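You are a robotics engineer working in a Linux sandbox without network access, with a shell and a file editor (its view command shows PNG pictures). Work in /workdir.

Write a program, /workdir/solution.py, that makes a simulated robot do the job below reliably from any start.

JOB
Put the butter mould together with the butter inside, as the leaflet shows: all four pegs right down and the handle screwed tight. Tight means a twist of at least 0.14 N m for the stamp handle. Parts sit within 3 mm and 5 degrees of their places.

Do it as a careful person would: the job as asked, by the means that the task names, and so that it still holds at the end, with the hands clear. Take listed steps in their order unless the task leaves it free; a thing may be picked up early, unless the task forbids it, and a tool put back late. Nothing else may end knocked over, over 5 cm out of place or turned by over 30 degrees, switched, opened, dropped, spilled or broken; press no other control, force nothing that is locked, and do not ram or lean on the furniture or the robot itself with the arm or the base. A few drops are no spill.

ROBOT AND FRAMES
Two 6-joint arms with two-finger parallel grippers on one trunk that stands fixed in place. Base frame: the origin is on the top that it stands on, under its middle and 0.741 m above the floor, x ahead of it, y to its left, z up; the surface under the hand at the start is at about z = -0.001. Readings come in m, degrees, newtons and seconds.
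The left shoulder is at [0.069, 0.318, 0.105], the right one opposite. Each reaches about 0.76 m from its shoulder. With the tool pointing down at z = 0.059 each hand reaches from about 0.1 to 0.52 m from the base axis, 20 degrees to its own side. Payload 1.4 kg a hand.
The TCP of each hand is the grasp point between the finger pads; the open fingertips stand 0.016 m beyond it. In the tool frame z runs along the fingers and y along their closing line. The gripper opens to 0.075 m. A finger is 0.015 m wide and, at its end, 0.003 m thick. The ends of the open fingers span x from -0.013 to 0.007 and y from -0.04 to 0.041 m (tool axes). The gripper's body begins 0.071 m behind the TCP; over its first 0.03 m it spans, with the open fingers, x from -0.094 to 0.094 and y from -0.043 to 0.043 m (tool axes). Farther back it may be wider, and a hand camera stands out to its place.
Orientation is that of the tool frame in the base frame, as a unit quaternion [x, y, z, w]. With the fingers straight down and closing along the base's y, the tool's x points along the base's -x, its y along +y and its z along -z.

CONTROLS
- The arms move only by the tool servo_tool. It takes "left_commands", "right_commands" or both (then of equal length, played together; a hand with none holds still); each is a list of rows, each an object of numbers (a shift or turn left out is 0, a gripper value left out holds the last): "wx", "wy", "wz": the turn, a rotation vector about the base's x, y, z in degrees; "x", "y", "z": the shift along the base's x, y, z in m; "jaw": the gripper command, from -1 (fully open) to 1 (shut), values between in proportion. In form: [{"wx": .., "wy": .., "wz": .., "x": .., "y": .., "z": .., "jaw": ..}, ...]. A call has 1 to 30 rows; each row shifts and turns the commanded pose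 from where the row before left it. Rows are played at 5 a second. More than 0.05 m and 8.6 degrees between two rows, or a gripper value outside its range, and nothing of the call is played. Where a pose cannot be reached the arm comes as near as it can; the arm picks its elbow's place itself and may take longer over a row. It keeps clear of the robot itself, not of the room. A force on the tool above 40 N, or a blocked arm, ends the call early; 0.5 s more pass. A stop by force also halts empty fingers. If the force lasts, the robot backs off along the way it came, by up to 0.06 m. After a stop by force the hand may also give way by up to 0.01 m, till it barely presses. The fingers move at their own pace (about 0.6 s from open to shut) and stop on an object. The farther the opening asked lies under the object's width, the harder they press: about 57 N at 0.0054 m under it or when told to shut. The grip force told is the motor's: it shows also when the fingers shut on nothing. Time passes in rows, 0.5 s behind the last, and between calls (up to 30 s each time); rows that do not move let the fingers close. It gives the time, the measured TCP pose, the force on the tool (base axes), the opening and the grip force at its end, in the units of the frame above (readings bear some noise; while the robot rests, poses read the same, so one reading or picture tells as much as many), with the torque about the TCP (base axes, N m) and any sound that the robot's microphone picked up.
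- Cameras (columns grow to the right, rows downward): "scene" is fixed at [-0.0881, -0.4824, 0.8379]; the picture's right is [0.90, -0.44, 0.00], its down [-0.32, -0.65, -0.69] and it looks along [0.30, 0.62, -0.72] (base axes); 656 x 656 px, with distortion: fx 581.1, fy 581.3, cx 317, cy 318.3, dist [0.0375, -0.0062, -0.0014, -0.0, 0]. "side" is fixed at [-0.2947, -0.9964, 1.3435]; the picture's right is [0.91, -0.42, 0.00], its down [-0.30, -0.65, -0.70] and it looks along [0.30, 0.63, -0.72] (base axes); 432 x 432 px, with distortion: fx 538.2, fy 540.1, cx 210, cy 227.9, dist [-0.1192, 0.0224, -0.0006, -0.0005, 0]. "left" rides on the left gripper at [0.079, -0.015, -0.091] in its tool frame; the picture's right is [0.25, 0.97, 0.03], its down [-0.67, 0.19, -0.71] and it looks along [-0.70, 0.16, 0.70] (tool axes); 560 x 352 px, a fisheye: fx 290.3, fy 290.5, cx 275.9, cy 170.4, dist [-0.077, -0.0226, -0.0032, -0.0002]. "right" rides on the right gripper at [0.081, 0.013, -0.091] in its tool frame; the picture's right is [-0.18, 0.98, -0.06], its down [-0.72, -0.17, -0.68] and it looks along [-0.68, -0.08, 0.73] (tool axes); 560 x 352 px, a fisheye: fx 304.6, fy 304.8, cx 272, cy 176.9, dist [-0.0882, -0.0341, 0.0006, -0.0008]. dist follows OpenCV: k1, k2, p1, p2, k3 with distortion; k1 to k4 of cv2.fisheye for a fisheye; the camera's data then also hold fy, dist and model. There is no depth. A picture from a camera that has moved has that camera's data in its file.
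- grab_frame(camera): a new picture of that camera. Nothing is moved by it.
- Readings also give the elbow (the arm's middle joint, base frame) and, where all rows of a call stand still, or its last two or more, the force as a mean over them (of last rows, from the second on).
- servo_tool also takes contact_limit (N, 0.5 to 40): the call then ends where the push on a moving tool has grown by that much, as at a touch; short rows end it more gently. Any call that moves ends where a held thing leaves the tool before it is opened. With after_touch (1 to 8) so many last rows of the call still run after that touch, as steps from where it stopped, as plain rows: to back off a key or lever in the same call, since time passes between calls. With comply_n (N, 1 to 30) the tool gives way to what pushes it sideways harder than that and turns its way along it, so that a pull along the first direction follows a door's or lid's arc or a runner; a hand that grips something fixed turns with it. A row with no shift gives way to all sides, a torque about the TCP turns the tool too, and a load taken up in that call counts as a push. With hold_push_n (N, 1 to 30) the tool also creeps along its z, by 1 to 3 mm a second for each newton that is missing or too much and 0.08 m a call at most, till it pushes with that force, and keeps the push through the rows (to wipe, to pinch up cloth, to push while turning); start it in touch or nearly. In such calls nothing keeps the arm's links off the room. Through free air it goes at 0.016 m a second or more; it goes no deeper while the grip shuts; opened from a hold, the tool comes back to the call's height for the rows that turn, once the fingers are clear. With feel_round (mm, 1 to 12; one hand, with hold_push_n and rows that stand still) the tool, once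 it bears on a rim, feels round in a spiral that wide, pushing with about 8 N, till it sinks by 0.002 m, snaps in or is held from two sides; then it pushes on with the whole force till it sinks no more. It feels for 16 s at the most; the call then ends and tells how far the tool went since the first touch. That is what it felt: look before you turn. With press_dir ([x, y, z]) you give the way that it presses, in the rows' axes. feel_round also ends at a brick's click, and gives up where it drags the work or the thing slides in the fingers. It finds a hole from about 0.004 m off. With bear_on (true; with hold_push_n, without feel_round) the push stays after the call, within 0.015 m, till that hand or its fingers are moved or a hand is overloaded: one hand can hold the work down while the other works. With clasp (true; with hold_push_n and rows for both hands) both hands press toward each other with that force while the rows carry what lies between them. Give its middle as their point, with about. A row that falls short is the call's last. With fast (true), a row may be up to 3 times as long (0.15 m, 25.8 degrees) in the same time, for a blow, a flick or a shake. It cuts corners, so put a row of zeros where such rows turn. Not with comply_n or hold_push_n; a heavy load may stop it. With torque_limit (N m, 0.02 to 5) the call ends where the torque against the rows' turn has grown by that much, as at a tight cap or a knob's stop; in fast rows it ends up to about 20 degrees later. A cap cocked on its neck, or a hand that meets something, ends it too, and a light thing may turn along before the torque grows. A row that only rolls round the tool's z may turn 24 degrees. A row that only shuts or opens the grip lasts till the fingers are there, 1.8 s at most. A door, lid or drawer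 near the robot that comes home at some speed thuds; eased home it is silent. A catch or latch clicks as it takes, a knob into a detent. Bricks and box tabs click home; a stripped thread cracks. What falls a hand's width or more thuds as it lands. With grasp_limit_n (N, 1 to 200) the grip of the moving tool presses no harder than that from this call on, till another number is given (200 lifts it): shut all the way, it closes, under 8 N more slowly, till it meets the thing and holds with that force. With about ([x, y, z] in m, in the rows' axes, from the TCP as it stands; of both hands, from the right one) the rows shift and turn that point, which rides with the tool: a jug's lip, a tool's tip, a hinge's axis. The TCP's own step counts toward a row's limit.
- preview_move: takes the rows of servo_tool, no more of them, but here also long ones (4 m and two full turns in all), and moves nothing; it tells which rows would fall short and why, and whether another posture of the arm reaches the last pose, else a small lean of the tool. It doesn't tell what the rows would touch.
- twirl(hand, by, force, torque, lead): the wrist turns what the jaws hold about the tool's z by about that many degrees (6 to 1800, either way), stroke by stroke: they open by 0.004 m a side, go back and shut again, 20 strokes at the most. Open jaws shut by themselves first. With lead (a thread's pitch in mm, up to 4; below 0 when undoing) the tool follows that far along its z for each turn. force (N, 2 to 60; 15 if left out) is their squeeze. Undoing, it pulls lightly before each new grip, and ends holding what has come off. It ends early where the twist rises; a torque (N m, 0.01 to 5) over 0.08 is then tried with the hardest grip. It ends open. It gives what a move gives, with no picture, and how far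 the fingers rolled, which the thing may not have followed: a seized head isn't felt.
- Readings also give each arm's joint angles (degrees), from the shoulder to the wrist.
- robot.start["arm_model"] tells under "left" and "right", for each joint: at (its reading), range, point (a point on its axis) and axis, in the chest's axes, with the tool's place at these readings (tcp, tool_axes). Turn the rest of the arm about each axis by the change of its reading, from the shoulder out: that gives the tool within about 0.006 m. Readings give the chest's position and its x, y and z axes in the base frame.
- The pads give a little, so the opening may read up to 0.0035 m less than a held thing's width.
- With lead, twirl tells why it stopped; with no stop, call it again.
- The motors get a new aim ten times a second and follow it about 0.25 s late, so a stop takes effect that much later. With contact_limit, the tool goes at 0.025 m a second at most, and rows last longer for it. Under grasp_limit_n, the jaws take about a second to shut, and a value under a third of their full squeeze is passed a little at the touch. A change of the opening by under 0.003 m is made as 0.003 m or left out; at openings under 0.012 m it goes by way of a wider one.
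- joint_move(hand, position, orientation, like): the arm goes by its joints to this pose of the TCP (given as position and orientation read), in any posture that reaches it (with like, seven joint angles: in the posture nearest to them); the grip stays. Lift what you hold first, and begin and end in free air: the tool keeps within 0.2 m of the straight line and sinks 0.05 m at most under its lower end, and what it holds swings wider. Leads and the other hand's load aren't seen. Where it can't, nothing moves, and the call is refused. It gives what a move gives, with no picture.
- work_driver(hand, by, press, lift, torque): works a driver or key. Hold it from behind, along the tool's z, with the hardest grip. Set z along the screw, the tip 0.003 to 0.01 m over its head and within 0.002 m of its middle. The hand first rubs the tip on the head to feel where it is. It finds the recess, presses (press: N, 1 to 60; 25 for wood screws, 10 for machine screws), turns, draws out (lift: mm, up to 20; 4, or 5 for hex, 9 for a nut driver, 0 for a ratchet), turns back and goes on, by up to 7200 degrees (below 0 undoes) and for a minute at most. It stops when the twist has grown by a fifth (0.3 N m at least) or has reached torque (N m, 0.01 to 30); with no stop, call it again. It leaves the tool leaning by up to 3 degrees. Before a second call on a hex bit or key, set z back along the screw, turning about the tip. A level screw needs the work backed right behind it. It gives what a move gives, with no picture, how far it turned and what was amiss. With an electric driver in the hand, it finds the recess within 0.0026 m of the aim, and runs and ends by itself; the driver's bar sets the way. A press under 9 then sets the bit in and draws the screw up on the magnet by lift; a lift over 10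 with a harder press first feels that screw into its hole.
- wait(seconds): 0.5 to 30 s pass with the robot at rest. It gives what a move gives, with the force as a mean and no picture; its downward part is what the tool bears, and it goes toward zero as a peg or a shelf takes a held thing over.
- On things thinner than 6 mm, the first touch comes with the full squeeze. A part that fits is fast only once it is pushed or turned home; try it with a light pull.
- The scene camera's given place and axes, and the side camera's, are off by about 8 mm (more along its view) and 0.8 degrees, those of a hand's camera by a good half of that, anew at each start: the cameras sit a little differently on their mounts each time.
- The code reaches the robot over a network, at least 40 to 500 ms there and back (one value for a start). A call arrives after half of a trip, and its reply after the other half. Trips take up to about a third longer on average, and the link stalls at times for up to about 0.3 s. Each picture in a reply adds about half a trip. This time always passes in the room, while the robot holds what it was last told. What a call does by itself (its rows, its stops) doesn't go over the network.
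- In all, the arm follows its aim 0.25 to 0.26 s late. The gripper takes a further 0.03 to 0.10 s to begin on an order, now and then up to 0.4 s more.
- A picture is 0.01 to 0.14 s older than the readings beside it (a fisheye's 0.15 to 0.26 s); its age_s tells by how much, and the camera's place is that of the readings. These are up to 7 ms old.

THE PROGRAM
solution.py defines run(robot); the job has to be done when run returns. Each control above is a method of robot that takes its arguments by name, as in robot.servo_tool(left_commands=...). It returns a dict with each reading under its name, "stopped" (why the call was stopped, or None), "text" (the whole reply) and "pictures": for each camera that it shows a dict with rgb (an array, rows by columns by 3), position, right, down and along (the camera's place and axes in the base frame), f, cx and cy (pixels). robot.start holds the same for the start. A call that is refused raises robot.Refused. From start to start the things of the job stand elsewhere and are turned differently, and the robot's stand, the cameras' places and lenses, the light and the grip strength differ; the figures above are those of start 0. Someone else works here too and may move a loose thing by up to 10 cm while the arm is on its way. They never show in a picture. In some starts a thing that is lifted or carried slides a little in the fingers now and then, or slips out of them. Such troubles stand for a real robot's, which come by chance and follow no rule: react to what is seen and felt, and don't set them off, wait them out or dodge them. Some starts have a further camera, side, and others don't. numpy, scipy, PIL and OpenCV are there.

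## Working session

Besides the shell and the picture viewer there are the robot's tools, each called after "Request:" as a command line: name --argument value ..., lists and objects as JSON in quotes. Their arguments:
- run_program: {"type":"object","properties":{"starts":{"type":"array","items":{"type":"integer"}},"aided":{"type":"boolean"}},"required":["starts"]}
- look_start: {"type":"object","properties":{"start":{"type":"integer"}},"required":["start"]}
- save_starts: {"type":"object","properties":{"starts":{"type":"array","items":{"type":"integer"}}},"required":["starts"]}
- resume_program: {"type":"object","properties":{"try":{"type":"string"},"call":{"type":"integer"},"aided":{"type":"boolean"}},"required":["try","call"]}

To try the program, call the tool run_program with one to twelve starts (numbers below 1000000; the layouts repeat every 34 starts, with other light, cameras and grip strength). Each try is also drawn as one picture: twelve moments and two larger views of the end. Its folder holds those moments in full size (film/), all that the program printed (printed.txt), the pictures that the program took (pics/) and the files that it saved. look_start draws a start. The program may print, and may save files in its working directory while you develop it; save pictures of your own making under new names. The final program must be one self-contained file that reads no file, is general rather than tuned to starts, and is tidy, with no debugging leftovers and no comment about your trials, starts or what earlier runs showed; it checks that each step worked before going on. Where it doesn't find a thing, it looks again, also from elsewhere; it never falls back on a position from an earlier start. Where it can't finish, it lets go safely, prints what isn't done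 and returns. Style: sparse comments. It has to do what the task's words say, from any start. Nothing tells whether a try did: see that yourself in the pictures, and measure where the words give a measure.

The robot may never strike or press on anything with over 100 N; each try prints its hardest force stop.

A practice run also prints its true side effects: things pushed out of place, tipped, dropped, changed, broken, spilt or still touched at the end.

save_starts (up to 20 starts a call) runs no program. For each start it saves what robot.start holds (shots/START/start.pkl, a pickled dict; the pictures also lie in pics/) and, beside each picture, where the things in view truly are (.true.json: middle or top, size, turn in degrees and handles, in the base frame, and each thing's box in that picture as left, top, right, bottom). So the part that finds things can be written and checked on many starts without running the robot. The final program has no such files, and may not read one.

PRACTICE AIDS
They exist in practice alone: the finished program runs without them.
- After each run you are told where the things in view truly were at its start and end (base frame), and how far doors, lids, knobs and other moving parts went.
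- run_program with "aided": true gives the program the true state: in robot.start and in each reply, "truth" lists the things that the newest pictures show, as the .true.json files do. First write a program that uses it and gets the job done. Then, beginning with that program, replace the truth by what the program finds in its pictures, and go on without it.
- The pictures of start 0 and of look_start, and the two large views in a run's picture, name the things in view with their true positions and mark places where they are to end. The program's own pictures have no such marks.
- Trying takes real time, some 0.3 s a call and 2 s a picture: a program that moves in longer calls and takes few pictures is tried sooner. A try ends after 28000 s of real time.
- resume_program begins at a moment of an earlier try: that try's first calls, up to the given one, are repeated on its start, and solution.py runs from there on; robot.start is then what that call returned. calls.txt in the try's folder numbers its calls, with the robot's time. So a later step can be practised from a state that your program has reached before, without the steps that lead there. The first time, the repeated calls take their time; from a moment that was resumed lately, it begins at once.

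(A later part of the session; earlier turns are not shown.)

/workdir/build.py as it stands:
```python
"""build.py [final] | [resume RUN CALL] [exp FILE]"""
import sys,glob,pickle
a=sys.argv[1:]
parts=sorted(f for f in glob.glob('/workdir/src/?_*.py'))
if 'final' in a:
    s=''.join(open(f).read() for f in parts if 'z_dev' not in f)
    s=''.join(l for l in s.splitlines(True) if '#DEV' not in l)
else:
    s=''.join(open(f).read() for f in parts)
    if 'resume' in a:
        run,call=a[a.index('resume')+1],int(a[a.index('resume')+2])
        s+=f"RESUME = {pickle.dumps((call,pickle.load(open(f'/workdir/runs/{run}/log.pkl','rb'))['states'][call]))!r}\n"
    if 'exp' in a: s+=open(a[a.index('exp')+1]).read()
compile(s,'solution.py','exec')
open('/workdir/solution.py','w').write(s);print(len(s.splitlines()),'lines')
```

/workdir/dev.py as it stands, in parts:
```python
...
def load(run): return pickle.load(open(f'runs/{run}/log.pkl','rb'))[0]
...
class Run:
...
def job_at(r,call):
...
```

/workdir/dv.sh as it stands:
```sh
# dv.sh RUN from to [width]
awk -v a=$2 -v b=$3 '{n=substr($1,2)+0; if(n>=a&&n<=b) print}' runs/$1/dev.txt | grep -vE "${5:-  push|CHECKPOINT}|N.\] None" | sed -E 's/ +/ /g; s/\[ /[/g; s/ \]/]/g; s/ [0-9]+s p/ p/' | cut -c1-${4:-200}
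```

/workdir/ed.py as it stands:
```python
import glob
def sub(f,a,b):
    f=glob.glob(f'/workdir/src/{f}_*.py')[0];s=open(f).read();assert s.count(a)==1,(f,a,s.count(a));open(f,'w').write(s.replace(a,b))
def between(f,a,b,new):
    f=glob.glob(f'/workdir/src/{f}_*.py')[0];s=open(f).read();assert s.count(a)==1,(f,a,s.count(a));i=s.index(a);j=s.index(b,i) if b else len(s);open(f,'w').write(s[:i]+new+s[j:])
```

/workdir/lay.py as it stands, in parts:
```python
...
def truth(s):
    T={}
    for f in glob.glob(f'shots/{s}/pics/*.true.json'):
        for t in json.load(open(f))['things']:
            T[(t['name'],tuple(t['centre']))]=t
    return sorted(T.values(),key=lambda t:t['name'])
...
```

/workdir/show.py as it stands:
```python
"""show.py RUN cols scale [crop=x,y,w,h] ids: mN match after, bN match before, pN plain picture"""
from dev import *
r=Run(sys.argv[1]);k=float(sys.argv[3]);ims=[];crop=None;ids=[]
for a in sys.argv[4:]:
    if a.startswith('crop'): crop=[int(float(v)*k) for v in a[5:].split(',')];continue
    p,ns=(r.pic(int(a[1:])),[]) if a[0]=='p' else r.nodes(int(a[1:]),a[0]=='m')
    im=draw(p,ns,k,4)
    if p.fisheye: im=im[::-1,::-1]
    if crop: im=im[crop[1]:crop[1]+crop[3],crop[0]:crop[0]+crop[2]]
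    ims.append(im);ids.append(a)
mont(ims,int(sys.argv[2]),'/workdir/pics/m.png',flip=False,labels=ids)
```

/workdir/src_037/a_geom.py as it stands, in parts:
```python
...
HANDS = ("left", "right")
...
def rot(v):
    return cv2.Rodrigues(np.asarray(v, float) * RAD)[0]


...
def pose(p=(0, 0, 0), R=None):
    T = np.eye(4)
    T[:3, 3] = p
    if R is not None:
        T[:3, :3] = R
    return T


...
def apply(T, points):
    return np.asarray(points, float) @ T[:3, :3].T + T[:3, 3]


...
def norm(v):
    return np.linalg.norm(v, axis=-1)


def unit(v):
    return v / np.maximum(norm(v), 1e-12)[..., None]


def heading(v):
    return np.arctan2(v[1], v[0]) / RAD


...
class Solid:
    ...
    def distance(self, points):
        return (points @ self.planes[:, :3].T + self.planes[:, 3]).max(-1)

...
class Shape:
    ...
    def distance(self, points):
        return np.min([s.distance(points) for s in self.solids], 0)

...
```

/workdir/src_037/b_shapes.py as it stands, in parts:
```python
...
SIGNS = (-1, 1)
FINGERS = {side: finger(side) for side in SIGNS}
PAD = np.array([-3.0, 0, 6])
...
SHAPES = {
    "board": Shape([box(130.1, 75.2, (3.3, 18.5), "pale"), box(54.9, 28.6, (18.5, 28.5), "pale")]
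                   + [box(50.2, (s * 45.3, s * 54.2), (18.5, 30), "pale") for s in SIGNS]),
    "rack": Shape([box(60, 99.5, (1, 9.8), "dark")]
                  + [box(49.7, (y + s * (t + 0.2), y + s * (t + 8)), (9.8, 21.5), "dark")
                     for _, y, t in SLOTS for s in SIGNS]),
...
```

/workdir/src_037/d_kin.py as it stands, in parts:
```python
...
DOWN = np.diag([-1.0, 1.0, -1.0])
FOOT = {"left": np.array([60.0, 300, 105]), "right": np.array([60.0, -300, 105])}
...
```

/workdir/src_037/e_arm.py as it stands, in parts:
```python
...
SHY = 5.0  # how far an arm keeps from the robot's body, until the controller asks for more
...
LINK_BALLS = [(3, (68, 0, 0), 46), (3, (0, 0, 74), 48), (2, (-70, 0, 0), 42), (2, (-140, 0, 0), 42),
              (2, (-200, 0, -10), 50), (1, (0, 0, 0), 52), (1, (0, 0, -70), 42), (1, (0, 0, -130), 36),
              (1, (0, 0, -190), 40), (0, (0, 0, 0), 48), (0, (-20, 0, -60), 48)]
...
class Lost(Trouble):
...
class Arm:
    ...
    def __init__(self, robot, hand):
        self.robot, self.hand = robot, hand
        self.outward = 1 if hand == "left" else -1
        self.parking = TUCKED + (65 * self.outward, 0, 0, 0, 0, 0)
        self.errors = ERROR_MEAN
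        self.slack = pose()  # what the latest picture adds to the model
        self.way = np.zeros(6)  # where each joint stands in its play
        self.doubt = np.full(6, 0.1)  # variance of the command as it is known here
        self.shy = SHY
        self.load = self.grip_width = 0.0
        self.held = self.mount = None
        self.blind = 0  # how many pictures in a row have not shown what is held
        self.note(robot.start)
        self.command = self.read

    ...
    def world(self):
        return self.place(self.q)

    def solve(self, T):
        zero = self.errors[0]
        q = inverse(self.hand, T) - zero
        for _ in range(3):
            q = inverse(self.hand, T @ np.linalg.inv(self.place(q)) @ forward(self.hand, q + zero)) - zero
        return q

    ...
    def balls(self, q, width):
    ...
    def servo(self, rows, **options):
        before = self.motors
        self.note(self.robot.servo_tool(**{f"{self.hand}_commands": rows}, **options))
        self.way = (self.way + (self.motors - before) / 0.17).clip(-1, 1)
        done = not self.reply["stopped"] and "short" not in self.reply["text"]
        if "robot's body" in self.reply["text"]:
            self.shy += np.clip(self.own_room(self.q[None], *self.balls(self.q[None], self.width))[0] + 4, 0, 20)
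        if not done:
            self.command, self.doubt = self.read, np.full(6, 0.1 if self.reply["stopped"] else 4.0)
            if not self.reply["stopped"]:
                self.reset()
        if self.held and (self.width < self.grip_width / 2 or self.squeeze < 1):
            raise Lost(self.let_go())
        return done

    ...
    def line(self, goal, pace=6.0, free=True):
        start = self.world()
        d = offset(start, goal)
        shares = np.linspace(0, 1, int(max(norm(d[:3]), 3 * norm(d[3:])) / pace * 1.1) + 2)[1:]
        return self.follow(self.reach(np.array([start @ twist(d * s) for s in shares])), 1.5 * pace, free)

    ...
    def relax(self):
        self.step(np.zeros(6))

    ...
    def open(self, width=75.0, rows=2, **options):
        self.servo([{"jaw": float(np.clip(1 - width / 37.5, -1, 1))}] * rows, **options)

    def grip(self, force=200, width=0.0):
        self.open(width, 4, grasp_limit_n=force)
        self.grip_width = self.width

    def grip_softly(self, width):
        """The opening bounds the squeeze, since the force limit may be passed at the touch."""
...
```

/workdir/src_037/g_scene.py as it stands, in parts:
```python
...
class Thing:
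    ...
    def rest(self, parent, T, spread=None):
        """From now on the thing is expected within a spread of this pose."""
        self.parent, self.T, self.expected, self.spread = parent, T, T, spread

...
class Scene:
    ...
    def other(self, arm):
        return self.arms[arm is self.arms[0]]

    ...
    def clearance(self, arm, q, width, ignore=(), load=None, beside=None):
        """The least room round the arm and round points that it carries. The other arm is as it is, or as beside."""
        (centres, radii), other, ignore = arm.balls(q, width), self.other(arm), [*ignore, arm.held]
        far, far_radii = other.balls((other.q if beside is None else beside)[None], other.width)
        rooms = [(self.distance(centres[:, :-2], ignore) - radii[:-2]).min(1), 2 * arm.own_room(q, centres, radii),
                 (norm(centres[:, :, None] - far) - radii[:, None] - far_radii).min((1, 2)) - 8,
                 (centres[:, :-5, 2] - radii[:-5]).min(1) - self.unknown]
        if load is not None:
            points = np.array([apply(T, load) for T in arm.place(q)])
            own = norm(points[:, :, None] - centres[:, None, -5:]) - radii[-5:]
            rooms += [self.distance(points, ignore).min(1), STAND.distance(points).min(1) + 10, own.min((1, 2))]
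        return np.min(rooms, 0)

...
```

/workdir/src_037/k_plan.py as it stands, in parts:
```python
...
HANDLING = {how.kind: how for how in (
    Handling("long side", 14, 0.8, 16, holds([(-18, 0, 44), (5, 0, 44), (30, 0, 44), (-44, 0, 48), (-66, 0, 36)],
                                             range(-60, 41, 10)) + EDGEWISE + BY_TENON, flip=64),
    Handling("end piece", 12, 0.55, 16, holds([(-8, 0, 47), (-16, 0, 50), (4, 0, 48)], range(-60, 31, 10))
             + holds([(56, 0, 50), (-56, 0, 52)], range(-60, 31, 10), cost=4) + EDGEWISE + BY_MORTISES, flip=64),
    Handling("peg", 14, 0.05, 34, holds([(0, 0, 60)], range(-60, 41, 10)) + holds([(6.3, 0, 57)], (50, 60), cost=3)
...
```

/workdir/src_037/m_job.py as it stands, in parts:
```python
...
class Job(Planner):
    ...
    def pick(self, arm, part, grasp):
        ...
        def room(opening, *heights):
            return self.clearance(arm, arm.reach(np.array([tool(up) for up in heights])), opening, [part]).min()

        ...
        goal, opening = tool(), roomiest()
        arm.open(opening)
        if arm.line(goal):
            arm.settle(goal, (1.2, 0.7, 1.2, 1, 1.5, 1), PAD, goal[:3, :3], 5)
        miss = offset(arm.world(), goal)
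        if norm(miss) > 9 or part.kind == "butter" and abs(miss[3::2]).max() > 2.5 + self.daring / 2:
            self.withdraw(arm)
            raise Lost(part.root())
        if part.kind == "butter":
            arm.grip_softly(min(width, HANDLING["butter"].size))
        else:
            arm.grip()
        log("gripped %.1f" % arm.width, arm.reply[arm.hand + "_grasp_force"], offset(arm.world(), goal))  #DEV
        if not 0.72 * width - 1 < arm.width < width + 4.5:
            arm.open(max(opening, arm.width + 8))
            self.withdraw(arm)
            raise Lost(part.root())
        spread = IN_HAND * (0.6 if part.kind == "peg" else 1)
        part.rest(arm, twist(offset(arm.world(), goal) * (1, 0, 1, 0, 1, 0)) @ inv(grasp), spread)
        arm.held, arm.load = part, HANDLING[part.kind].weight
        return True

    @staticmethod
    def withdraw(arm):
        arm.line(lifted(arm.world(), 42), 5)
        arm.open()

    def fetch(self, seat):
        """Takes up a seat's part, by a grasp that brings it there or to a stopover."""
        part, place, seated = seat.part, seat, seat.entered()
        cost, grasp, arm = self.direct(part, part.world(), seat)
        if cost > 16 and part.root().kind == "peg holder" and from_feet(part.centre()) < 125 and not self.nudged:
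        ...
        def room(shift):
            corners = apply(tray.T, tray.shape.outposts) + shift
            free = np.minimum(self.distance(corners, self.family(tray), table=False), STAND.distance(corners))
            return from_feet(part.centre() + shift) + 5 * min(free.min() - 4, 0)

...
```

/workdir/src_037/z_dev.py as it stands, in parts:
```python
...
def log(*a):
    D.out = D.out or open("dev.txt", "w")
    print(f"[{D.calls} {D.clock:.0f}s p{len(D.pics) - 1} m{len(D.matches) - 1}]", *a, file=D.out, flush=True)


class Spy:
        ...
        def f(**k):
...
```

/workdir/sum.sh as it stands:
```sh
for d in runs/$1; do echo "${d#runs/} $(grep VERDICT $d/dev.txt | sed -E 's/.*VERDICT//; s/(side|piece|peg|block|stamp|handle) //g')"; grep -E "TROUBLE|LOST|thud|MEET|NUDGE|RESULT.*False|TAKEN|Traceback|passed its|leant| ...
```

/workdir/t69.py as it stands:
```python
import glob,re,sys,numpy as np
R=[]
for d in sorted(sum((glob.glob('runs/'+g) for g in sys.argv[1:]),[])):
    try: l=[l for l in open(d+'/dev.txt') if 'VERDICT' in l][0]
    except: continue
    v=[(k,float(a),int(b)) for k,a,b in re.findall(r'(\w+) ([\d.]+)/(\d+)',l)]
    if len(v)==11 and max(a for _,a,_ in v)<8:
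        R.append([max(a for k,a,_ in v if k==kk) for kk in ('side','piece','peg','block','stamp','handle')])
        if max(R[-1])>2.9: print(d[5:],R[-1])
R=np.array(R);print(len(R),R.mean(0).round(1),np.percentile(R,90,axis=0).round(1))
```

```bash
cd /workdir && sh dv.sh 037_start332 396 425 260 | head -40
```

```text
[397 p97 m444] pushed [-0. -0.4 1.4 -0.2 0.7 0.1]
[402 p98 m445] look 0.89 slack [-0. -0. -0.6 -0.1 -0.1 0.] | peg 0.74/30 [0.2 -0.5 0.2 0.2 0. -0.] | board 0.88/141 [-0.7 0.7 0. -0. -0. -0.]
[402 p98 m445] RESULT peg True 0.74/30 [0.4 -0.3 0.2 0.2 0. -0.] true [76.1 -37.4 68.] t0 err [-0.2 -0.3 -0.2]
[402 p98 m445] PLAN peg left tilt -0 cost 1.3 direct
[404 p98 m445] SAYS servo_tool ['left hand out of reach, approached as far as the arm can: row 17 (row 17: the arm would meet the other arm; short by 0.01 m and 2.0 degrees)'] None
[406 p98 m445] SAYS servo_tool ['left hand out of reach, approached as far as the arm can: row 3 (row 3: the arm would meet the other arm; short by 0.021 m and 5.0 degrees)'] None
[407 p98 m445] TROUBLE the arm is stopped on its way
[407 p98 m445] PLAN peg left tilt -0 cost 1.3 direct
[409 p98 m445] SAYS servo_tool ['left hand out of reach, approached as far as the arm can: row 3 (row 3: the arm would meet the other arm; short by 0.019 m and 5.0 degrees)'] None
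[410 p98 m445] SAYS servo_tool ['left hand out of reach, approached as far as the arm can: row 3 (row 3: the arm would meet the other arm; short by 0.018 m and 4.0 degrees)'] None
[411 p98 m445] TROUBLE the arm is stopped on its way
[411 p98 m445] PLAN peg left tilt -0 cost 1.3 direct
[413 p98 m445] SAYS servo_tool ['left hand out of reach, approached as far as the arm can: row 3 (row 3: the arm would meet the other arm; short by 0.013 m and 3.0 degrees)'] None
[415 p98 m445] SAYS servo_tool ['left hand out of reach, approached as far as the arm can: row 3 (row 3: the arm would meet the other arm; short by 0.013 m and 3.0 degrees)'] None
[416 p98 m445] TROUBLE the arm is stopped on its way
[416 p98 m445] PLAN peg left tilt -0 cost 1.3 direct
[418 p98 m445] SAYS servo_tool ['left hand out of reach, approached as far as the arm can: row 3 (row 3: the arm would meet the other arm; short by 0.013 m and 3.0 degrees)'] None
[420 p98 m445] SAYS servo_tool ['left hand out of reach, approached as far as the arm can: row 3 (row 3: the arm would meet the other arm; short by 0.013 m and 3.0 degrees)'] None
[421 p98 m445] TROUBLE the arm is stopped on its way
[421 p98 m445] Traceback (most recent call last):
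[423 p98 m445] SAYS servo_tool ['left hand out of reach, approached as far as the arm can: row 7 (row 7: the arm would meet the other arm; short by 0.021 m and 2.0 degrees)'] None
```

```bash
cd /workdir && sh dv.sh 037_start336 398 412 190 | head -12; sed -n '408,418p' runs/037_start336/calls.txt | cut -c1-200
```

```text
[398 p96 m831] look 0.85 slack [0.2 -0.1 -0.5 -0.3 0. -0.1] | peg 0.69/25 [-0.6 0.7 -0.4 0.3 0.9 0.] | board 0.91/175 [0.1 1.4 0. -0. -0. -0.2]
[398 p96 m831] RESULT peg True 0.69/25 [-0.2 0.2 -0.4 0.3 0.9 0.] true [76.4 36.8 68.] t0 err [-0.3 0.5 0.4]
[400 p97 m832] look 0.91 slack [0. 0.1 0. -0.4 -0. -0.3] | peg 0.80/16 [0.2 -0.3 1. -0.2 -0.7 -0.] | peg 0.73/11 [-0. 0. -0.5 -0.3 -0.1 -0.] | peg 0.80/16 [0.4 0.3 0.2 0.5 -0.4 -0.] | peg 0.
[400 p97 m832] CREEP [0.5 0.5 -0.9 1.1] ['[', '1.4'] ['[', '0.7'] ['[-61.5', '-0.7'] ['[62.2', '1.4']
[400 p97 m832] PLAN butter right tilt 10 cost 34.5 [260. -330. 0.]
[402 p98 m833] look 0.97 slack [-0.1 0. 0. 0. 0. 0.] | butter 0.97/119 [-0.6 -0.1 0. 0.2 -0.7 -0.]
[402 p98 m833] part 0.97/119 err [0. 3. -2.8]
[404 p99 m834] look 0.97 slack [0. -0.1 0. 0. -0. -0.] | butter 0.97/130 [-0.1 0.1 -0.1 0.1 0.2 0.1]
[404 p99 m834] part 0.97/130 err [0.1 3. -2.8]
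408 936.0 s servo_tool
409 937.6 s servo_tool
410 939.2 s servo_tool
411 940.8 s servo_tool
412 942.2 s servo_tool
413 944.0 s servo_tool
414 945.6 s servo_tool
415 947.6 s servo_tool
416 949.3 s servo_tool
417 952.0 s servo_tool
418 953.3 s servo_tool
```

```bash
cd /workdir && python3 show.py 037_start336 2 1 p99 p100 p103 p106 && echo ok
```

```text
ok
```

View /workdir/pics/m.png

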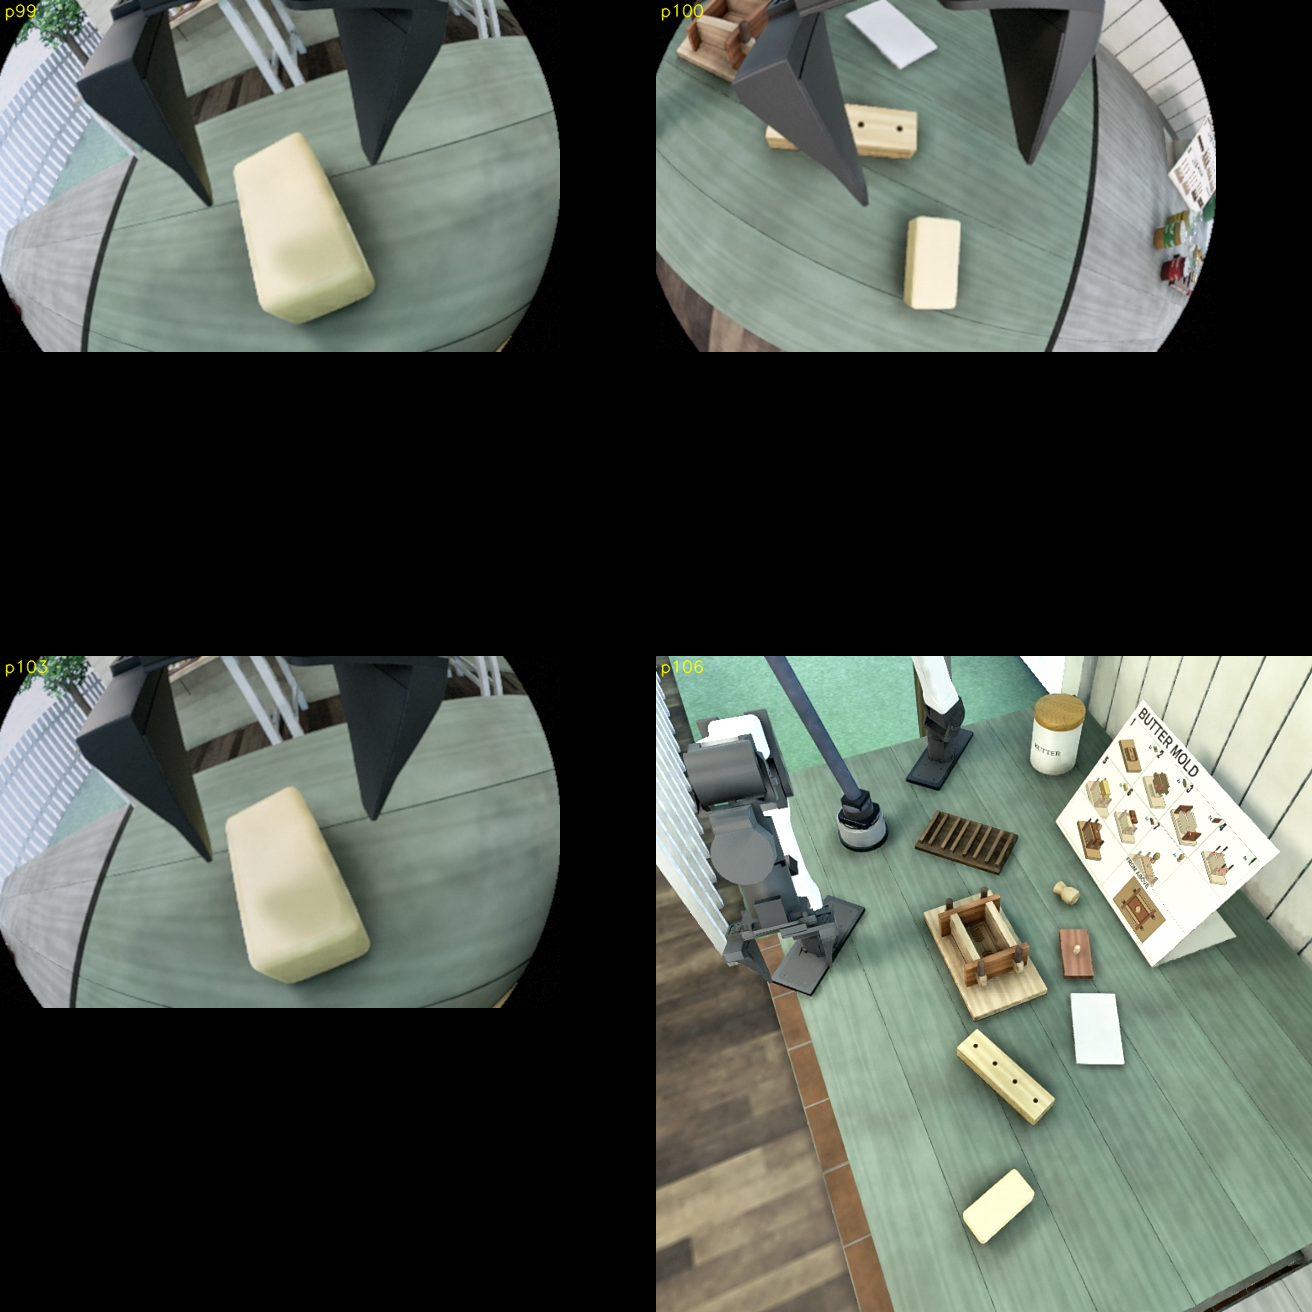

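```bash
cd /workdir && cat lay.py | head -20; cat src/d_kin.py | head -60; python3 - <<'E'
from dev import *
for s in range(34):
    tr=truth(s)
    out=[]
    for t in tr:
        if t['name'] in('butter block',):
            c=np.array(t['centre'])*1000;h=min(HANDS,key=lambda h:norm((c-FOOT[h])[:2]));d=c-FOOT[h]
            out.append('%d: %s r%.0f a%.0f'%(s,c[:2].round(),norm(d[:2]),(t['yaw']-heading(d)+90)%180-90))
    print(*out,end=' | ')
E
```

```text
import json,glob,pickle,numpy as np
def truth(s):
    T={}
    for f in glob.glob(f'shots/{s}/pics/*.true.json'):
        for t in json.load(open(f))['things']:
            T[(t['name'],tuple(t['centre']))]=t
    return sorted(T.values(),key=lambda t:t['name'])
if __name__=='__main__':
  sizes={}
  for s in range(34):
    T=truth(s)
    if not T: continue
    o=f'{s}: '
    for t in T:
        sizes.setdefault(t['name'],set()).add(tuple(t['size']))
        if t['name'] in('peg','long side','end piece','leaflet','butter tile'): continue
        c=t['centre']; o+=f"{''.join(w[:2] for w in t['name'].split())}({c[0]:.2f},{c[1]:.2f},{t['yaw']:.0f}{',t%d'%t['tilt'] if t['tilt'] else ''}) "
        if t['name']=='mould board': o+=f"z{t['foot_top_z'][0]} "
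    print(o)
  print(sizes)


# ---------------------------------------------------------------- the arms' kinematics
# Joints, alike for both arms: swing, shoulder, elbow, wrist pitch, wrist lean, roll. At zero the tool points down.

DOWN = np.diag([-1.0, 1.0, -1.0])
FOOT = {"left": np.array([60.0, 300, 105]), "right": np.array([60.0, -300, 105])}
AXES = np.array([Z, Y, Y, Y, X, Z])
LINKS = np.array([[20, 0, 0], [0, 0, 264], [245, 0, 60], [0, 0, -74], [0, 0, 0], [-44, 0, -166.3]])
MASSES = np.array([0, 1.3, 1.0, 0.45, 0.35, 0.8])
LOW = np.array([-140, -80, -69, -176, -86, -116.0])
HIGH = np.array([140, 116, 83, -3.5, 86, 116.0])


def spin(axis, degrees):
    K = np.cross(np.eye(3), axis)
    a = np.asarray(degrees)[..., None, None] * RAD
    return np.eye(3) + np.sin(a) * K + (1 - np.cos(a)) * (K @ K)


def skeleton(hand, q):
    """The poses of the links' far ends, for any array of joint angles."""
    R, p = np.eye(3), FOOT[hand]
    links = np.zeros(q.shape + (4, 4))
    for i in range(6):
        R = R @ spin(AXES[i], q[..., i])
        p = p + R @ LINKS[i]
        links[..., i, :3, :3], links[..., i, :3, 3], links[..., i, 3, 3] = R, p, 1
    return links


def forward(hand, q):
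    return skeleton(hand, q)[..., 5, :, :] @ pose(R=DOWN)


def outreach(hand, q):
    """How far the wrist stands out from the axis of the swing."""
    return skeleton(hand, q * (0, 1, 1, 1, 1, 1))[..., 3, 0, 3] - FOOT[hand][0]


def joint_lines(hand, q):
    """Each joint's place and axis, and the middle of the link that it carries."""
    links = skeleton(hand, q)
    spans, axes = [np.einsum("...ij,...j->...i", links[..., :3, :3], v) for v in (LINKS, AXES)]
    return links[..., :3, 3] - spans, axes, links[..., :3, 3] - spans / 2


def weight_torques(hand, q):
    places, axes, middles = joint_lines(hand, q)
    beyond = np.triu(np.tile(MASSES, (6, 1)))
    moment = beyond @ middles - beyond.sum(1)[:, None] * places
    return (np.cross(moment, -9.81e-3 * Z) * axes).sum(-1)


def inverse(hand, T):
    R = T[..., :3, :3] @ DOWN
    wrist = T[..., :3, 3] - R @ LINKS[5] - FOOT[hand]
    swing = np.arctan2(wrist[..., 1], wrist[..., 0])
    R = spin(Z, -swing / RAD) @ R
    pitch = np.arctan2(R[..., 0, 2], R[..., 2, 2])
0: [  36. -106.] r195 a-76 | 1: [207. -69.] r274 a87 | 2: [350. -26.] r399 a54 | 3: [464. -11.] r497 a35 | 4: [473.  -3.] r509 a47 | 5: [ 442. -499.] r431 a-31 |  | 7: [418. -80.] r420 a31 | 8: [ 450. -232.] r396 a-63 | 9: [437. 104.] r425 a-37 | 10: [ 525. -164.] r484 a22 | 11: [ 372. -202.] r327 a11 | 12: [ 234. -100.] r265 a-27 | 13: [323. -92.] r335 a83 | 14: [ 525. -510.] r510 a38 | 15: [420. -67.] r429 a35 | 16: [142.  20.] r292 a8 | 17: [107. 139.] r168 a88 | 18: [405.  -3.] r455 a-57 | 19: [ 53. 111.] r189 a60 | 20: [ 393. -231.] r340 a1 | 21: [135. 120.] r195 a-38 | 22: [ 298. -347.] r243 a27 | 23: [130.  68.] r242 a1 | 24: [ 166. -116.] r212 a9 | 25: [640. 211.] r587 a-18 | 26: [ 396. -198.] r351 a6 | 27: [ 506. -437.] r467 a-63 | 28: [ 426. -109.]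 r413 a39 | 29: [357.  -9.] r416 a60 | 30: [ 536. -620.] r574 a-84 | 31: [ 465. -267.] r406 a-64 | 32: [ 342. -109.] r341 a-1 | 33: [213. 333.] r157 a76 | 
```

```bash
cd /workdir && grep -l "other arm" runs/*/dev.txt; grep parking runs/037_start332/dev.txt; cat > t90.py <<'E'
from dev import *
r=Run('037_start332')
job=job_at(r,403)
L,Rr=job.arms
mv=[m for m in r.moves if 398<=m[2]<=430]
for m in mv[:6]+mv[-3:]: print(m[0],m[1],m[2],m[3].round(),'->',np.atleast_2d(m[4])[-1].round(),'got',m[5].round())
qr=[m for m in r.moves if m[1]=='right' and m[2]<=404][-1][5];print('right',qr)
for m in mv:
    if m[1]=='left' and m[2]>403:
        for q in (m[5],):
            c,rad=L.balls(q[None],75);f,fr=Rr.balls(qr[None],75)
            D=norm(c[0][:,None]-f[0])-rad[:,None]-fr;i,j=np.unravel_index(D.argmin(),D.shape);print(m[2],'%.0f'%D.min(),i,c[0][i].round(),j,f[0][j].round(),len(fr))
print(L.errors[0],Rr.errors[0])
E
python3 t90.py
```

```text
runs/018_start26/dev.txt
runs/027_start21/dev.txt
runs/036_start335/dev.txt
runs/037_start332/dev.txt
[17 29s p5 m-1] parking [ 65. -14. -14.  -8.   0.   0.] 4
[32 57s p9 m-1] parking [-65. -14. -14.  -8.   0.   0.] 8
step left 398 [-40.  13.   6. -26.  -3. -39.] -> [0. 0. 0. 0. 0. 0.] got [-40.  13.   6. -26.  -3. -39.]
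follow left 400 [-40.  13.   6. -26.  -3. -39.] -> [-40.  13.  -4. -17.  -3. -39.] got [-40.  13.  -4. -16.  -3. -39.]
follow left 405 [-40.  13.  -5. -16.  -3. -39.] -> [-81.  45. -48.  -7.  -3. -99.] got [-80.  45. -48.  -9.  -2. -97.]
follow left 407 [-80.  45. -48.  -9.  -2. -97.] -> [-81.  45. -48.  -7.  -3. -99.] got [-80.  45. -48.  -9.  -2. -97.]
follow left 409 [-80.  45. -48.  -9.  -2. -97.] -> [-81.  45. -48.  -7.  -3. -99.] got [-80.  45. -48.  -9.  -2. -97.]
follow left 411 [-80.  45. -48.  -9.  -2. -97.] -> [-81.  45. -48.  -7.  -3. -99.] got [-80.  45. -48.  -9.  -2. -97.]
follow left 423 [-80.  45. -47.  -9.  -2. -97.] -> [-80.  32. -34. -18.  -2. -97.] got [-80.  46. -53.  -9.  -2. -97.]
follow left 426 [-80.  46. -53.  -9.  -2. -97.] -> [ 65. -14. -14.  -8.   0.   0.] got [ 72. -13. -11. -10.  -7.  -5.]
step left 427 [ 72. -13. -11. -10.  -7.  -5.] -> [0. 0. 0. 0. 0. 0.] got [ 73. -13. -11. -13. -16.  -5.]
right [-64.47 -14.51 -14.21  -7.83  -0.6   -0.29]
405 23 37 [ 142. -217.  298.] 43 [  48. -276.  293.] 48
407 23 37 [ 142. -216.  297.] 43 [  48. -276.  293.] 48
409 23 37 [ 142. -216.  297.] 43 [  48. -276.  293.] 48
411 23 37 [ 142. -217.  294.] 43 [  48. -276.  293.] 48
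414 23 37 [ 142. -217.  294.] 43 [  48. -276.  293.] 48
416 23 37 [ 142. -217.  294.] 43 [  48. -276.  293.] 48
419 23 37 [ 142. -217.  294.] 43 [  48. -276.  293.] 48
421 23 37 [ 142. -216.  294.] 43 [  48. -276.  293.] 48
423 22 37 [ 142. -220.  312.] 42 [  41. -261.  361.] 48
426 419 42 [ 47. 263. 362.] 42 [  41. -261.  361.] 48
427 419 42 [ 48. 263. 362.] 42 [  41. -261.  361.] 48
[-0.72  0.44 -0.2   7.17  2.06 -1.05] [ 0.06  0.55 -1.23  0.43 -0.6   0.21]
```

```bash
cd /workdir && cat > t90.py <<'E'
from dev import *
import re
for name in ('018_start26','027_start21','036_start335'):
    r=Run(name)
    calls=[int(re.match(r'\[(\d+)',l)[1]) for l in open(r.dir+'/dev.txt') if 'other arm' in l]
    print(name,calls)
    try: job=job_at(r,calls[0])
    except Exception as e: job=job_at(r,min(r.states))
    for c in calls[:2]:
        m=[m for m in r.moves if m[2]>=c][0];A=job.arms[HANDS.index(m[1])];B=job.other(A)
        qr=[k for k in r.moves if k[1]==B.hand and k[2]<=c][-1][5]
        P=np.vstack([m[3],np.atleast_2d(m[4]) if m[0]=='follow' else m[3]+m[4]]);Q=np.vstack([np.linspace(a,b,20) for a,b in zip(P,P[1:])])
        cc,rad=A.balls(Q,75);f,fr=B.balls(qr[None],75)
        D=norm(cc[:,:,None]-f[0])-rad[:,None]-fr;k,i,j=np.unravel_index(D.argmin(),D.shape);print(m[1],m[2],'%.0f'%D.min(),k,len(Q),i,cc[k,i].round(),j,f[0][j].round(),qr.round())
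E
python3 t90.py; grep -h "other arm" runs/0{18_start26,27_start21,36_start335}/dev.txt | cut -c1-190 | head -5
```

```text
018_start26 [348, 350, 352, 354]
left 349 15 39 60 10 [ 109. -259.  226.] 44 [  55. -290.  235.] [-65. -14. -14.  -8.  -0.   0.]
left 351 15 39 60 10 [ 109. -259.  226.] 44 [  55. -290.  235.] [-65. -14. -14.  -8.  -0.   0.]
027_start21 [756, 757]
left 756 -4 0 60 0 [213.  -8. 283.] 0 [213.  -9. 282.] [ 29.  12.   9. -10.  77. -96.]
left 757 24 0 60 13 [304.  43. 265.] 15 [285.  18. 263.] [ 29.  12.   9. -10.  77. -96.]
036_start335 [77]
right 77 48 74 100 36 [155. 231. 404.] 41 [ 51. 280. 428.] [ 65. -13. -14.  -8.  -0.  -0.]
[348 744s p87 m233] SAYS servo_tool ['left hand out of reach, approached as far as the arm can: row 11 (row 11: the arm would meet the other arm; short by 0.004 m and 0.0 degrees)'] None
[350 746s p87 m233] SAYS servo_tool ['left hand out of reach, approached as far as the arm can: row 3 (row 3: the arm would meet the other arm; short by 0.016 m and 2.0 degrees)'] None
[352 750s p87 m233] SAYS servo_tool ['left hand out of reach, approached as far as the arm can: row 3 (row 3: the arm would meet the other arm; short by 0.019 m and 3.0 degrees)'] None
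[354 752s p87 m233] SAYS servo_tool ['left hand out of reach, approached as far as the arm can: row 3 (row 3: the arm would meet the other arm; short by 0.018 m and 2.0 degrees)'] None
[756 1830s p171 m732] SAYS servo_tool ['stopped in row 9 (left hand): the force on the tool passed its limit at 47 N (the readings are from after the stop) (hand on the other arm); the comma
```

```bash
cd /workdir && grep -n "PAD =" src/*.py; grep -n -i "butter" src/b_shapes.py; grep -n "FINGERS =" -B6 -A4 src/*.py | cut -c1-170; cat > t91.py <<'E'
from dev import *
B=SHAPES['butter']
P={s:np.vstack([a+(b-a)*np.linspace(0,1,25)[:,None] for a,b in FINGERS[s].ends])+Y*s*37.5 for s in SIGNS}
for skew in (10,20,30,40):
  for z in (27,33,38):
    o=[]
    for y in (-12,-8,-4,0,4,8):
        g=pose((0,y,z),rot(X*skew))@pose(R=DOWN)@pose(-PAD)
        o.append('%d:%.0f/%.0f'%(y,*[B.distance(apply(g,P[s])).min() for s in SIGNS]))
    print(skew,z,*o,'tips z',[round(apply(g,P[s])[:,2].min()) for s in SIGNS],g[1,2].round(2))
E
python3 t91.py
```

```text
src/b_shapes.py:31:PAD = np.array([-3.0, 0, 6])
49:    "butter": Shape([pat(51.9, 26, 22, 5.5)]),
src/b_shapes.py-24-def page(x, up, wide, high):
src/b_shapes.py-25-    """Corners of a rectangle on the leaflet."""
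src/b_shapes.py-26-    return apply(pose((0, -96, 3), rot(X * 62.1)), [(x + a * wide, up + b * high, 0) for a in SIGNS for b in SIGNS])
src/b_shapes.py-27-
src/b_shapes.py-28-
src/b_shapes.py-29-SIGNS = (-1, 1)
src/b_shapes.py:30:FINGERS = {side: finger(side) for side in SIGNS}
src/b_shapes.py-31-PAD = np.array([-3.0, 0, 6])
src/b_shapes.py-32-PALM = Shape([box((-94, 8), 66, (-110, -61))])
src/b_shapes.py-33-STAND = Shape([lathe([(52, 0), (52, 38), (34, 80)]), Solid(np.vstack([ring(28, 70), ring(36, 600, -190)]))]
src/b_shapes.py-34-              + [Solid(pat(48, 122, 48, 47).points + (60, s * 300, -19)) for s in SIGNS])
10 27 -12:21/-2 -8:17/2 -4:13/6 0:9/10 4:5/14 8:1/18 tips z [11, 24] 0.17
10 33 -12:21/-1 -8:17/3 -4:13/7 0:9/11 4:5/15 8:1/19 tips z [17, 30] 0.17
10 38 -12:21/-0 -8:17/4 -4:13/7 0:9/11 4:5/15 8:1/19 tips z [22, 35] 0.17
20 27 -12:18/-2 -8:14/1 -4:10/5 0:6/9 4:2/13 8:-2/17 tips z [5, 31] 0.34
20 33 -12:18/-1 -8:14/3 -4:10/7 0:6/11 4:2/15 8:-2/18 tips z [11, 37] 0.34
20 38 -12:18/1 -8:14/5 -4:10/9 0:6/12 4:2/16 8:-2/20 tips z [16, 42] 0.34
30 27 -12:14/-2 -8:11/1 -4:7/5 0:3/8 4:-0/12 8:-3/15 tips z [-1, 38] 0.5
30 33 -12:13/1 -8:9/4 -4:5/8 0:1/11 4:-3/15 8:-7/18 tips z [5, 44] 0.5
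30 38 -12:13/6 -8:9/7 -4:5/10 0:1/13 4:-3/17 8:-7/20 tips z [10, 49] 0.5
40 27 -12:11/0 -8:8/2 -4:5/5 0:2/8 4:-1/11 8:-3/14 tips z [-6, 44] 0.64
40 33 -12:9/6 -8:5/7 -4:2/9 0:-2/11 4:-4/14 8:-7/17 tips z [0, 50] 0.64
40 38 -12:8/11 -8:4/12 -4:0/14 0:-4/15 4:-7/17 8:-9/20 tips z [5, 55] 0.64
```

```bash
cd /workdir && cat > e36.py <<'E'
from ed import *
sub('m','''        if part.kind == "butter":
            arm.grip_softly(min(width, HANDLING["butter"].size))
        else:
            arm.grip()
''','''        if part.kind != "butter":
            arm.grip()
        elif 0.1 < abs(grasp[2, 1]) < 0.9:
            self.rake(arm, part, grasp)
        else:
            arm.grip_softly(min(width, HANDLING["butter"].size))
''')
sub('m','''    @staticmethod
    def withdraw(arm):''','''    def rake(self, arm, part, grasp):
        """A skewed grip would dent the butter. The open fingers draw it toward the wrist, as far as there is room."""
        way = -np.sign(grasp[1, 2]) * unit(part.world()[:3, 1] * (1, 1, 0))
        shifts = np.outer(np.arange(25, 20 + 300 * abs(grasp[2, 1]), 5), way)
        corners = apply(part.world(), part.shape.outposts) + shifts[:, None] + 14 * Z
        postures = arm.solve(np.array([pose(shift) @ arm.world() for shift in shifts]))
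        free = (self.distance(corners, [part]).min(1) > 4) & (self.clearance(arm, postures, arm.width, [part]) > -3)
        shift = shifts[max(np.cumprod(free).sum() - 1, 0)]
        log("RAKE", shift, free * 1)  #DEV
        arm.line(pose(shift) @ arm.world(), 4, False)
        arm.relax()
        self.withdraw(arm)
        part.rest(None, pose(shift - 10 * way) @ part.world())
        part.origin = part.T
        raise Lost(part)

    @staticmethod
    def withdraw(arm):''')
sub('e','''        self.shy = SHY
''','''        self.shy = SHY
        self.aloof = 30.0  # how far it keeps from the other arm's links
''')
sub('e','''        if not done:
''','''        self.aloof += 6 * ("meet the other arm" in self.reply["text"])
        if not done:
''')
sub('g','''other.width)
''','''other.width)
        far_radii[-len(LINK_BALLS):] += arm.aloof
''')
E
python3 e36.py; python3 - <<'E'
import pickle
print(sorted(pickle.load(open('/workdir/runs/037_start336/log.pkl','rb'))['states'])[-8:])
E
python3 build.py resume 037_start336 400
```

```text
[329, 355, 366, 374, 400, 416, 423, 441]
2507 lines
```

Request:
resume_program --try "037_start336" --call 400 --aided true

```text
start 336: the program ran to its end; ended at 1662 s after 295 calls; force stops 0; side effects: none; picture: runs/038_start336/film.png
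truly, at the start (base frame, m): mould board middle [0.365, -0.2, 0.005], turned -45.0 degrees; long side middle [0.251, 0.061, 0.032], turned 89.0 degrees; long side middle [0.303, 0.061, 0.032], turned 89.0 degrees; end piece middle [0.147, 0.062, 0.032], turned 89.0 degrees; end piece middle [0.199, 0.062, 0.032], turned 89.0 degrees; peg middle [0.43, -0.401, 0.03], turned 94.0 degrees; peg middle [0.473, -0.419, 0.03], turned -160.0 degrees; peg middle [0.515, -0.437, 0.03], turned 123.0 degrees; peg middle [0.557, -0.454, 0.03], turned -76.0 degrees; butter block middle [0.536, -0.62, 0.012], turned -118.0 degrees; butter stamp middle [0.536, -0.136, 0.006], turned -68.0 degrees; stamp handle middle [0.476, -0.004, 0.006], turned 83.0 degrees; lid middle [0.317, 0.394, 0.116], turned -7.0 degrees; stoneware jar middle [0.317, 0.394, 0.051], turned -7.0 degrees; peg holder middle [0.494, -0.428, 0.008], turned -23.0 degrees; slotted holder middle [0.225, 0.062, 0.001], turned -91.0 degrees
truly, at the end (base frame, m): mould board middle [0.365, -0.2, 0.005], turned -45.0 degrees; long side middle [0.339, -0.225, 0.042], turned -45.0 degrees; long side middle [0.391, -0.174, 0.042], turned -45.0 degrees; end piece middle [0.408, -0.244, 0.042], turned 45.0 degrees; end piece middle [0.321, -0.156, 0.042], turned 45.0 degrees; peg middle [0.393, -0.28, 0.058], turned -60.0 degrees; peg middle [0.337, -0.121, 0.058], turned -92.0 degrees; peg middle [0.444, -0.228, 0.058], turned 119.0 degrees; peg middle [0.286, -0.171, 0.058], turned 150.0 degrees; butter block middle [0.364, -0.201, 0.042], turned -45.0 degrees; butter stamp middle [0.365, -0.201, 0.08], turned -45.0 degrees; stamp handle middle [0.365, -0.201, 0.106], turned 116.0 degrees; lid middle [0.317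, 0.394, 0.116], turned -7.0 degrees; stoneware jar middle [0.317, 0.394, 0.051], turned -7.0 degrees; peg holder middle [0.494, -0.428, 0.008], turned -23.0 degrees
The mould is together and the handle is tight.
```

```bash
cd /workdir && sh dv.sh 038_start336 400 470 170 "look|part " | head -30; sh sum.sh '038*'; python3 t69.py '03[78]*' | tail -20
```

```text
[403 p1 m0] CREEP [0.2 0.6 -1. 1.1] ['[', '1.4'] ['[', '0.7'] ['[-61.5', '-0.7'] ['[62.2', '1.4']
[403 p1 m0] CHECKPOINT butter
[403 p1 m0] PLAN butter right tilt 10 cost 34.5 [260. -330. 0.]
[414 p3 m2] RAKE [-106. 56.3 0.] [1 1 1 1 1 1 1 1 1 1 1 1 1 1 1 1 1 1 1 1]
[419 p3 m2] LOST butter
[422 p4 m45] recover butter 0.99 1 [434.9 -564.2 22.] 0 err [0.1 1.2 0.]
[425 p5 m166] recover butter 1.09 2 [435.7 -564.2 21.8] 0 err [-0.7 1.2 0.2]
[425 p5 m166] CHECKPOINT butter
[425 p5 m166] PLAN butter right tilt 10 cost 1.1 direct
[435 p7 m168] soft 51.0 2.4
[437 p7 m168] soft 49.8 4.6
[437 p7 m168] gripped 49.8 4.6 [-0.2 0.7 -0.2 0.1 0.3 -0.8]
[438 p7 m168] CHECKPOINT held
[445 p10 m171] settled [0.2 -0.4 57.7 0.6 0.1 -0.3] true [0.7 -0.7 111.] t3 err [0.5 -0. 1.3]
[453 p10 m171] settled [1.8 -0.1 57.5 0.7 -0.3 -1.] [0. 0. 0.]
[455 p11 m172] pecked [3.2 -0.2 45. 2.9 -3.2 -2.] [2.7 1.3 0.] [-2.1, -1.0, -3.1] true [2.1 -0.7 97.] t5 err [0.2 0.6 0.]
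[457 p12 m173] hover [0.6 -1.4 32. 0.4 -0.3 -0.2] true [0.7 -0.7 84.] t1 err [0.2 0.8 -0.]
[460 p13 m174] hover [-0.4 0.7 32. 0.6 0.1 0.4] true [0. 1.4 84.] t1 err [0.4 1. -0.]
[460 p13 m174] hovered [-0.4 0.7 32. 0.6 0.1 0.4]
[465 p14 m175] RESULT butter True 0.84/88 [-0.2 1.7 -0.1 -0.3 -0.9 -0.1] true [0. 1.4 52.] t0 err [0.5 -0.4 0.1]
[465 p14 m175] CHECKPOINT stamp
[465 p14 m175] PLAN stamp right tilt 10 cost 1.9 direct
038_start336  1.0/0, 0.1/0, 0.9/0, 1.2/0, 0.8/0, 0.6/0, 0.6/0, 1.5/0, 1.4/0, 1.0/0, 1.0/0
[419] LOST butter;
11 [0.9 1.7 1.7 1.3 1.1 1.2] [1.1 2.3 2.1 2.  2.  2. ]
```

```bash
cd /workdir && python3 build.py
```

```text
2506 lines
```

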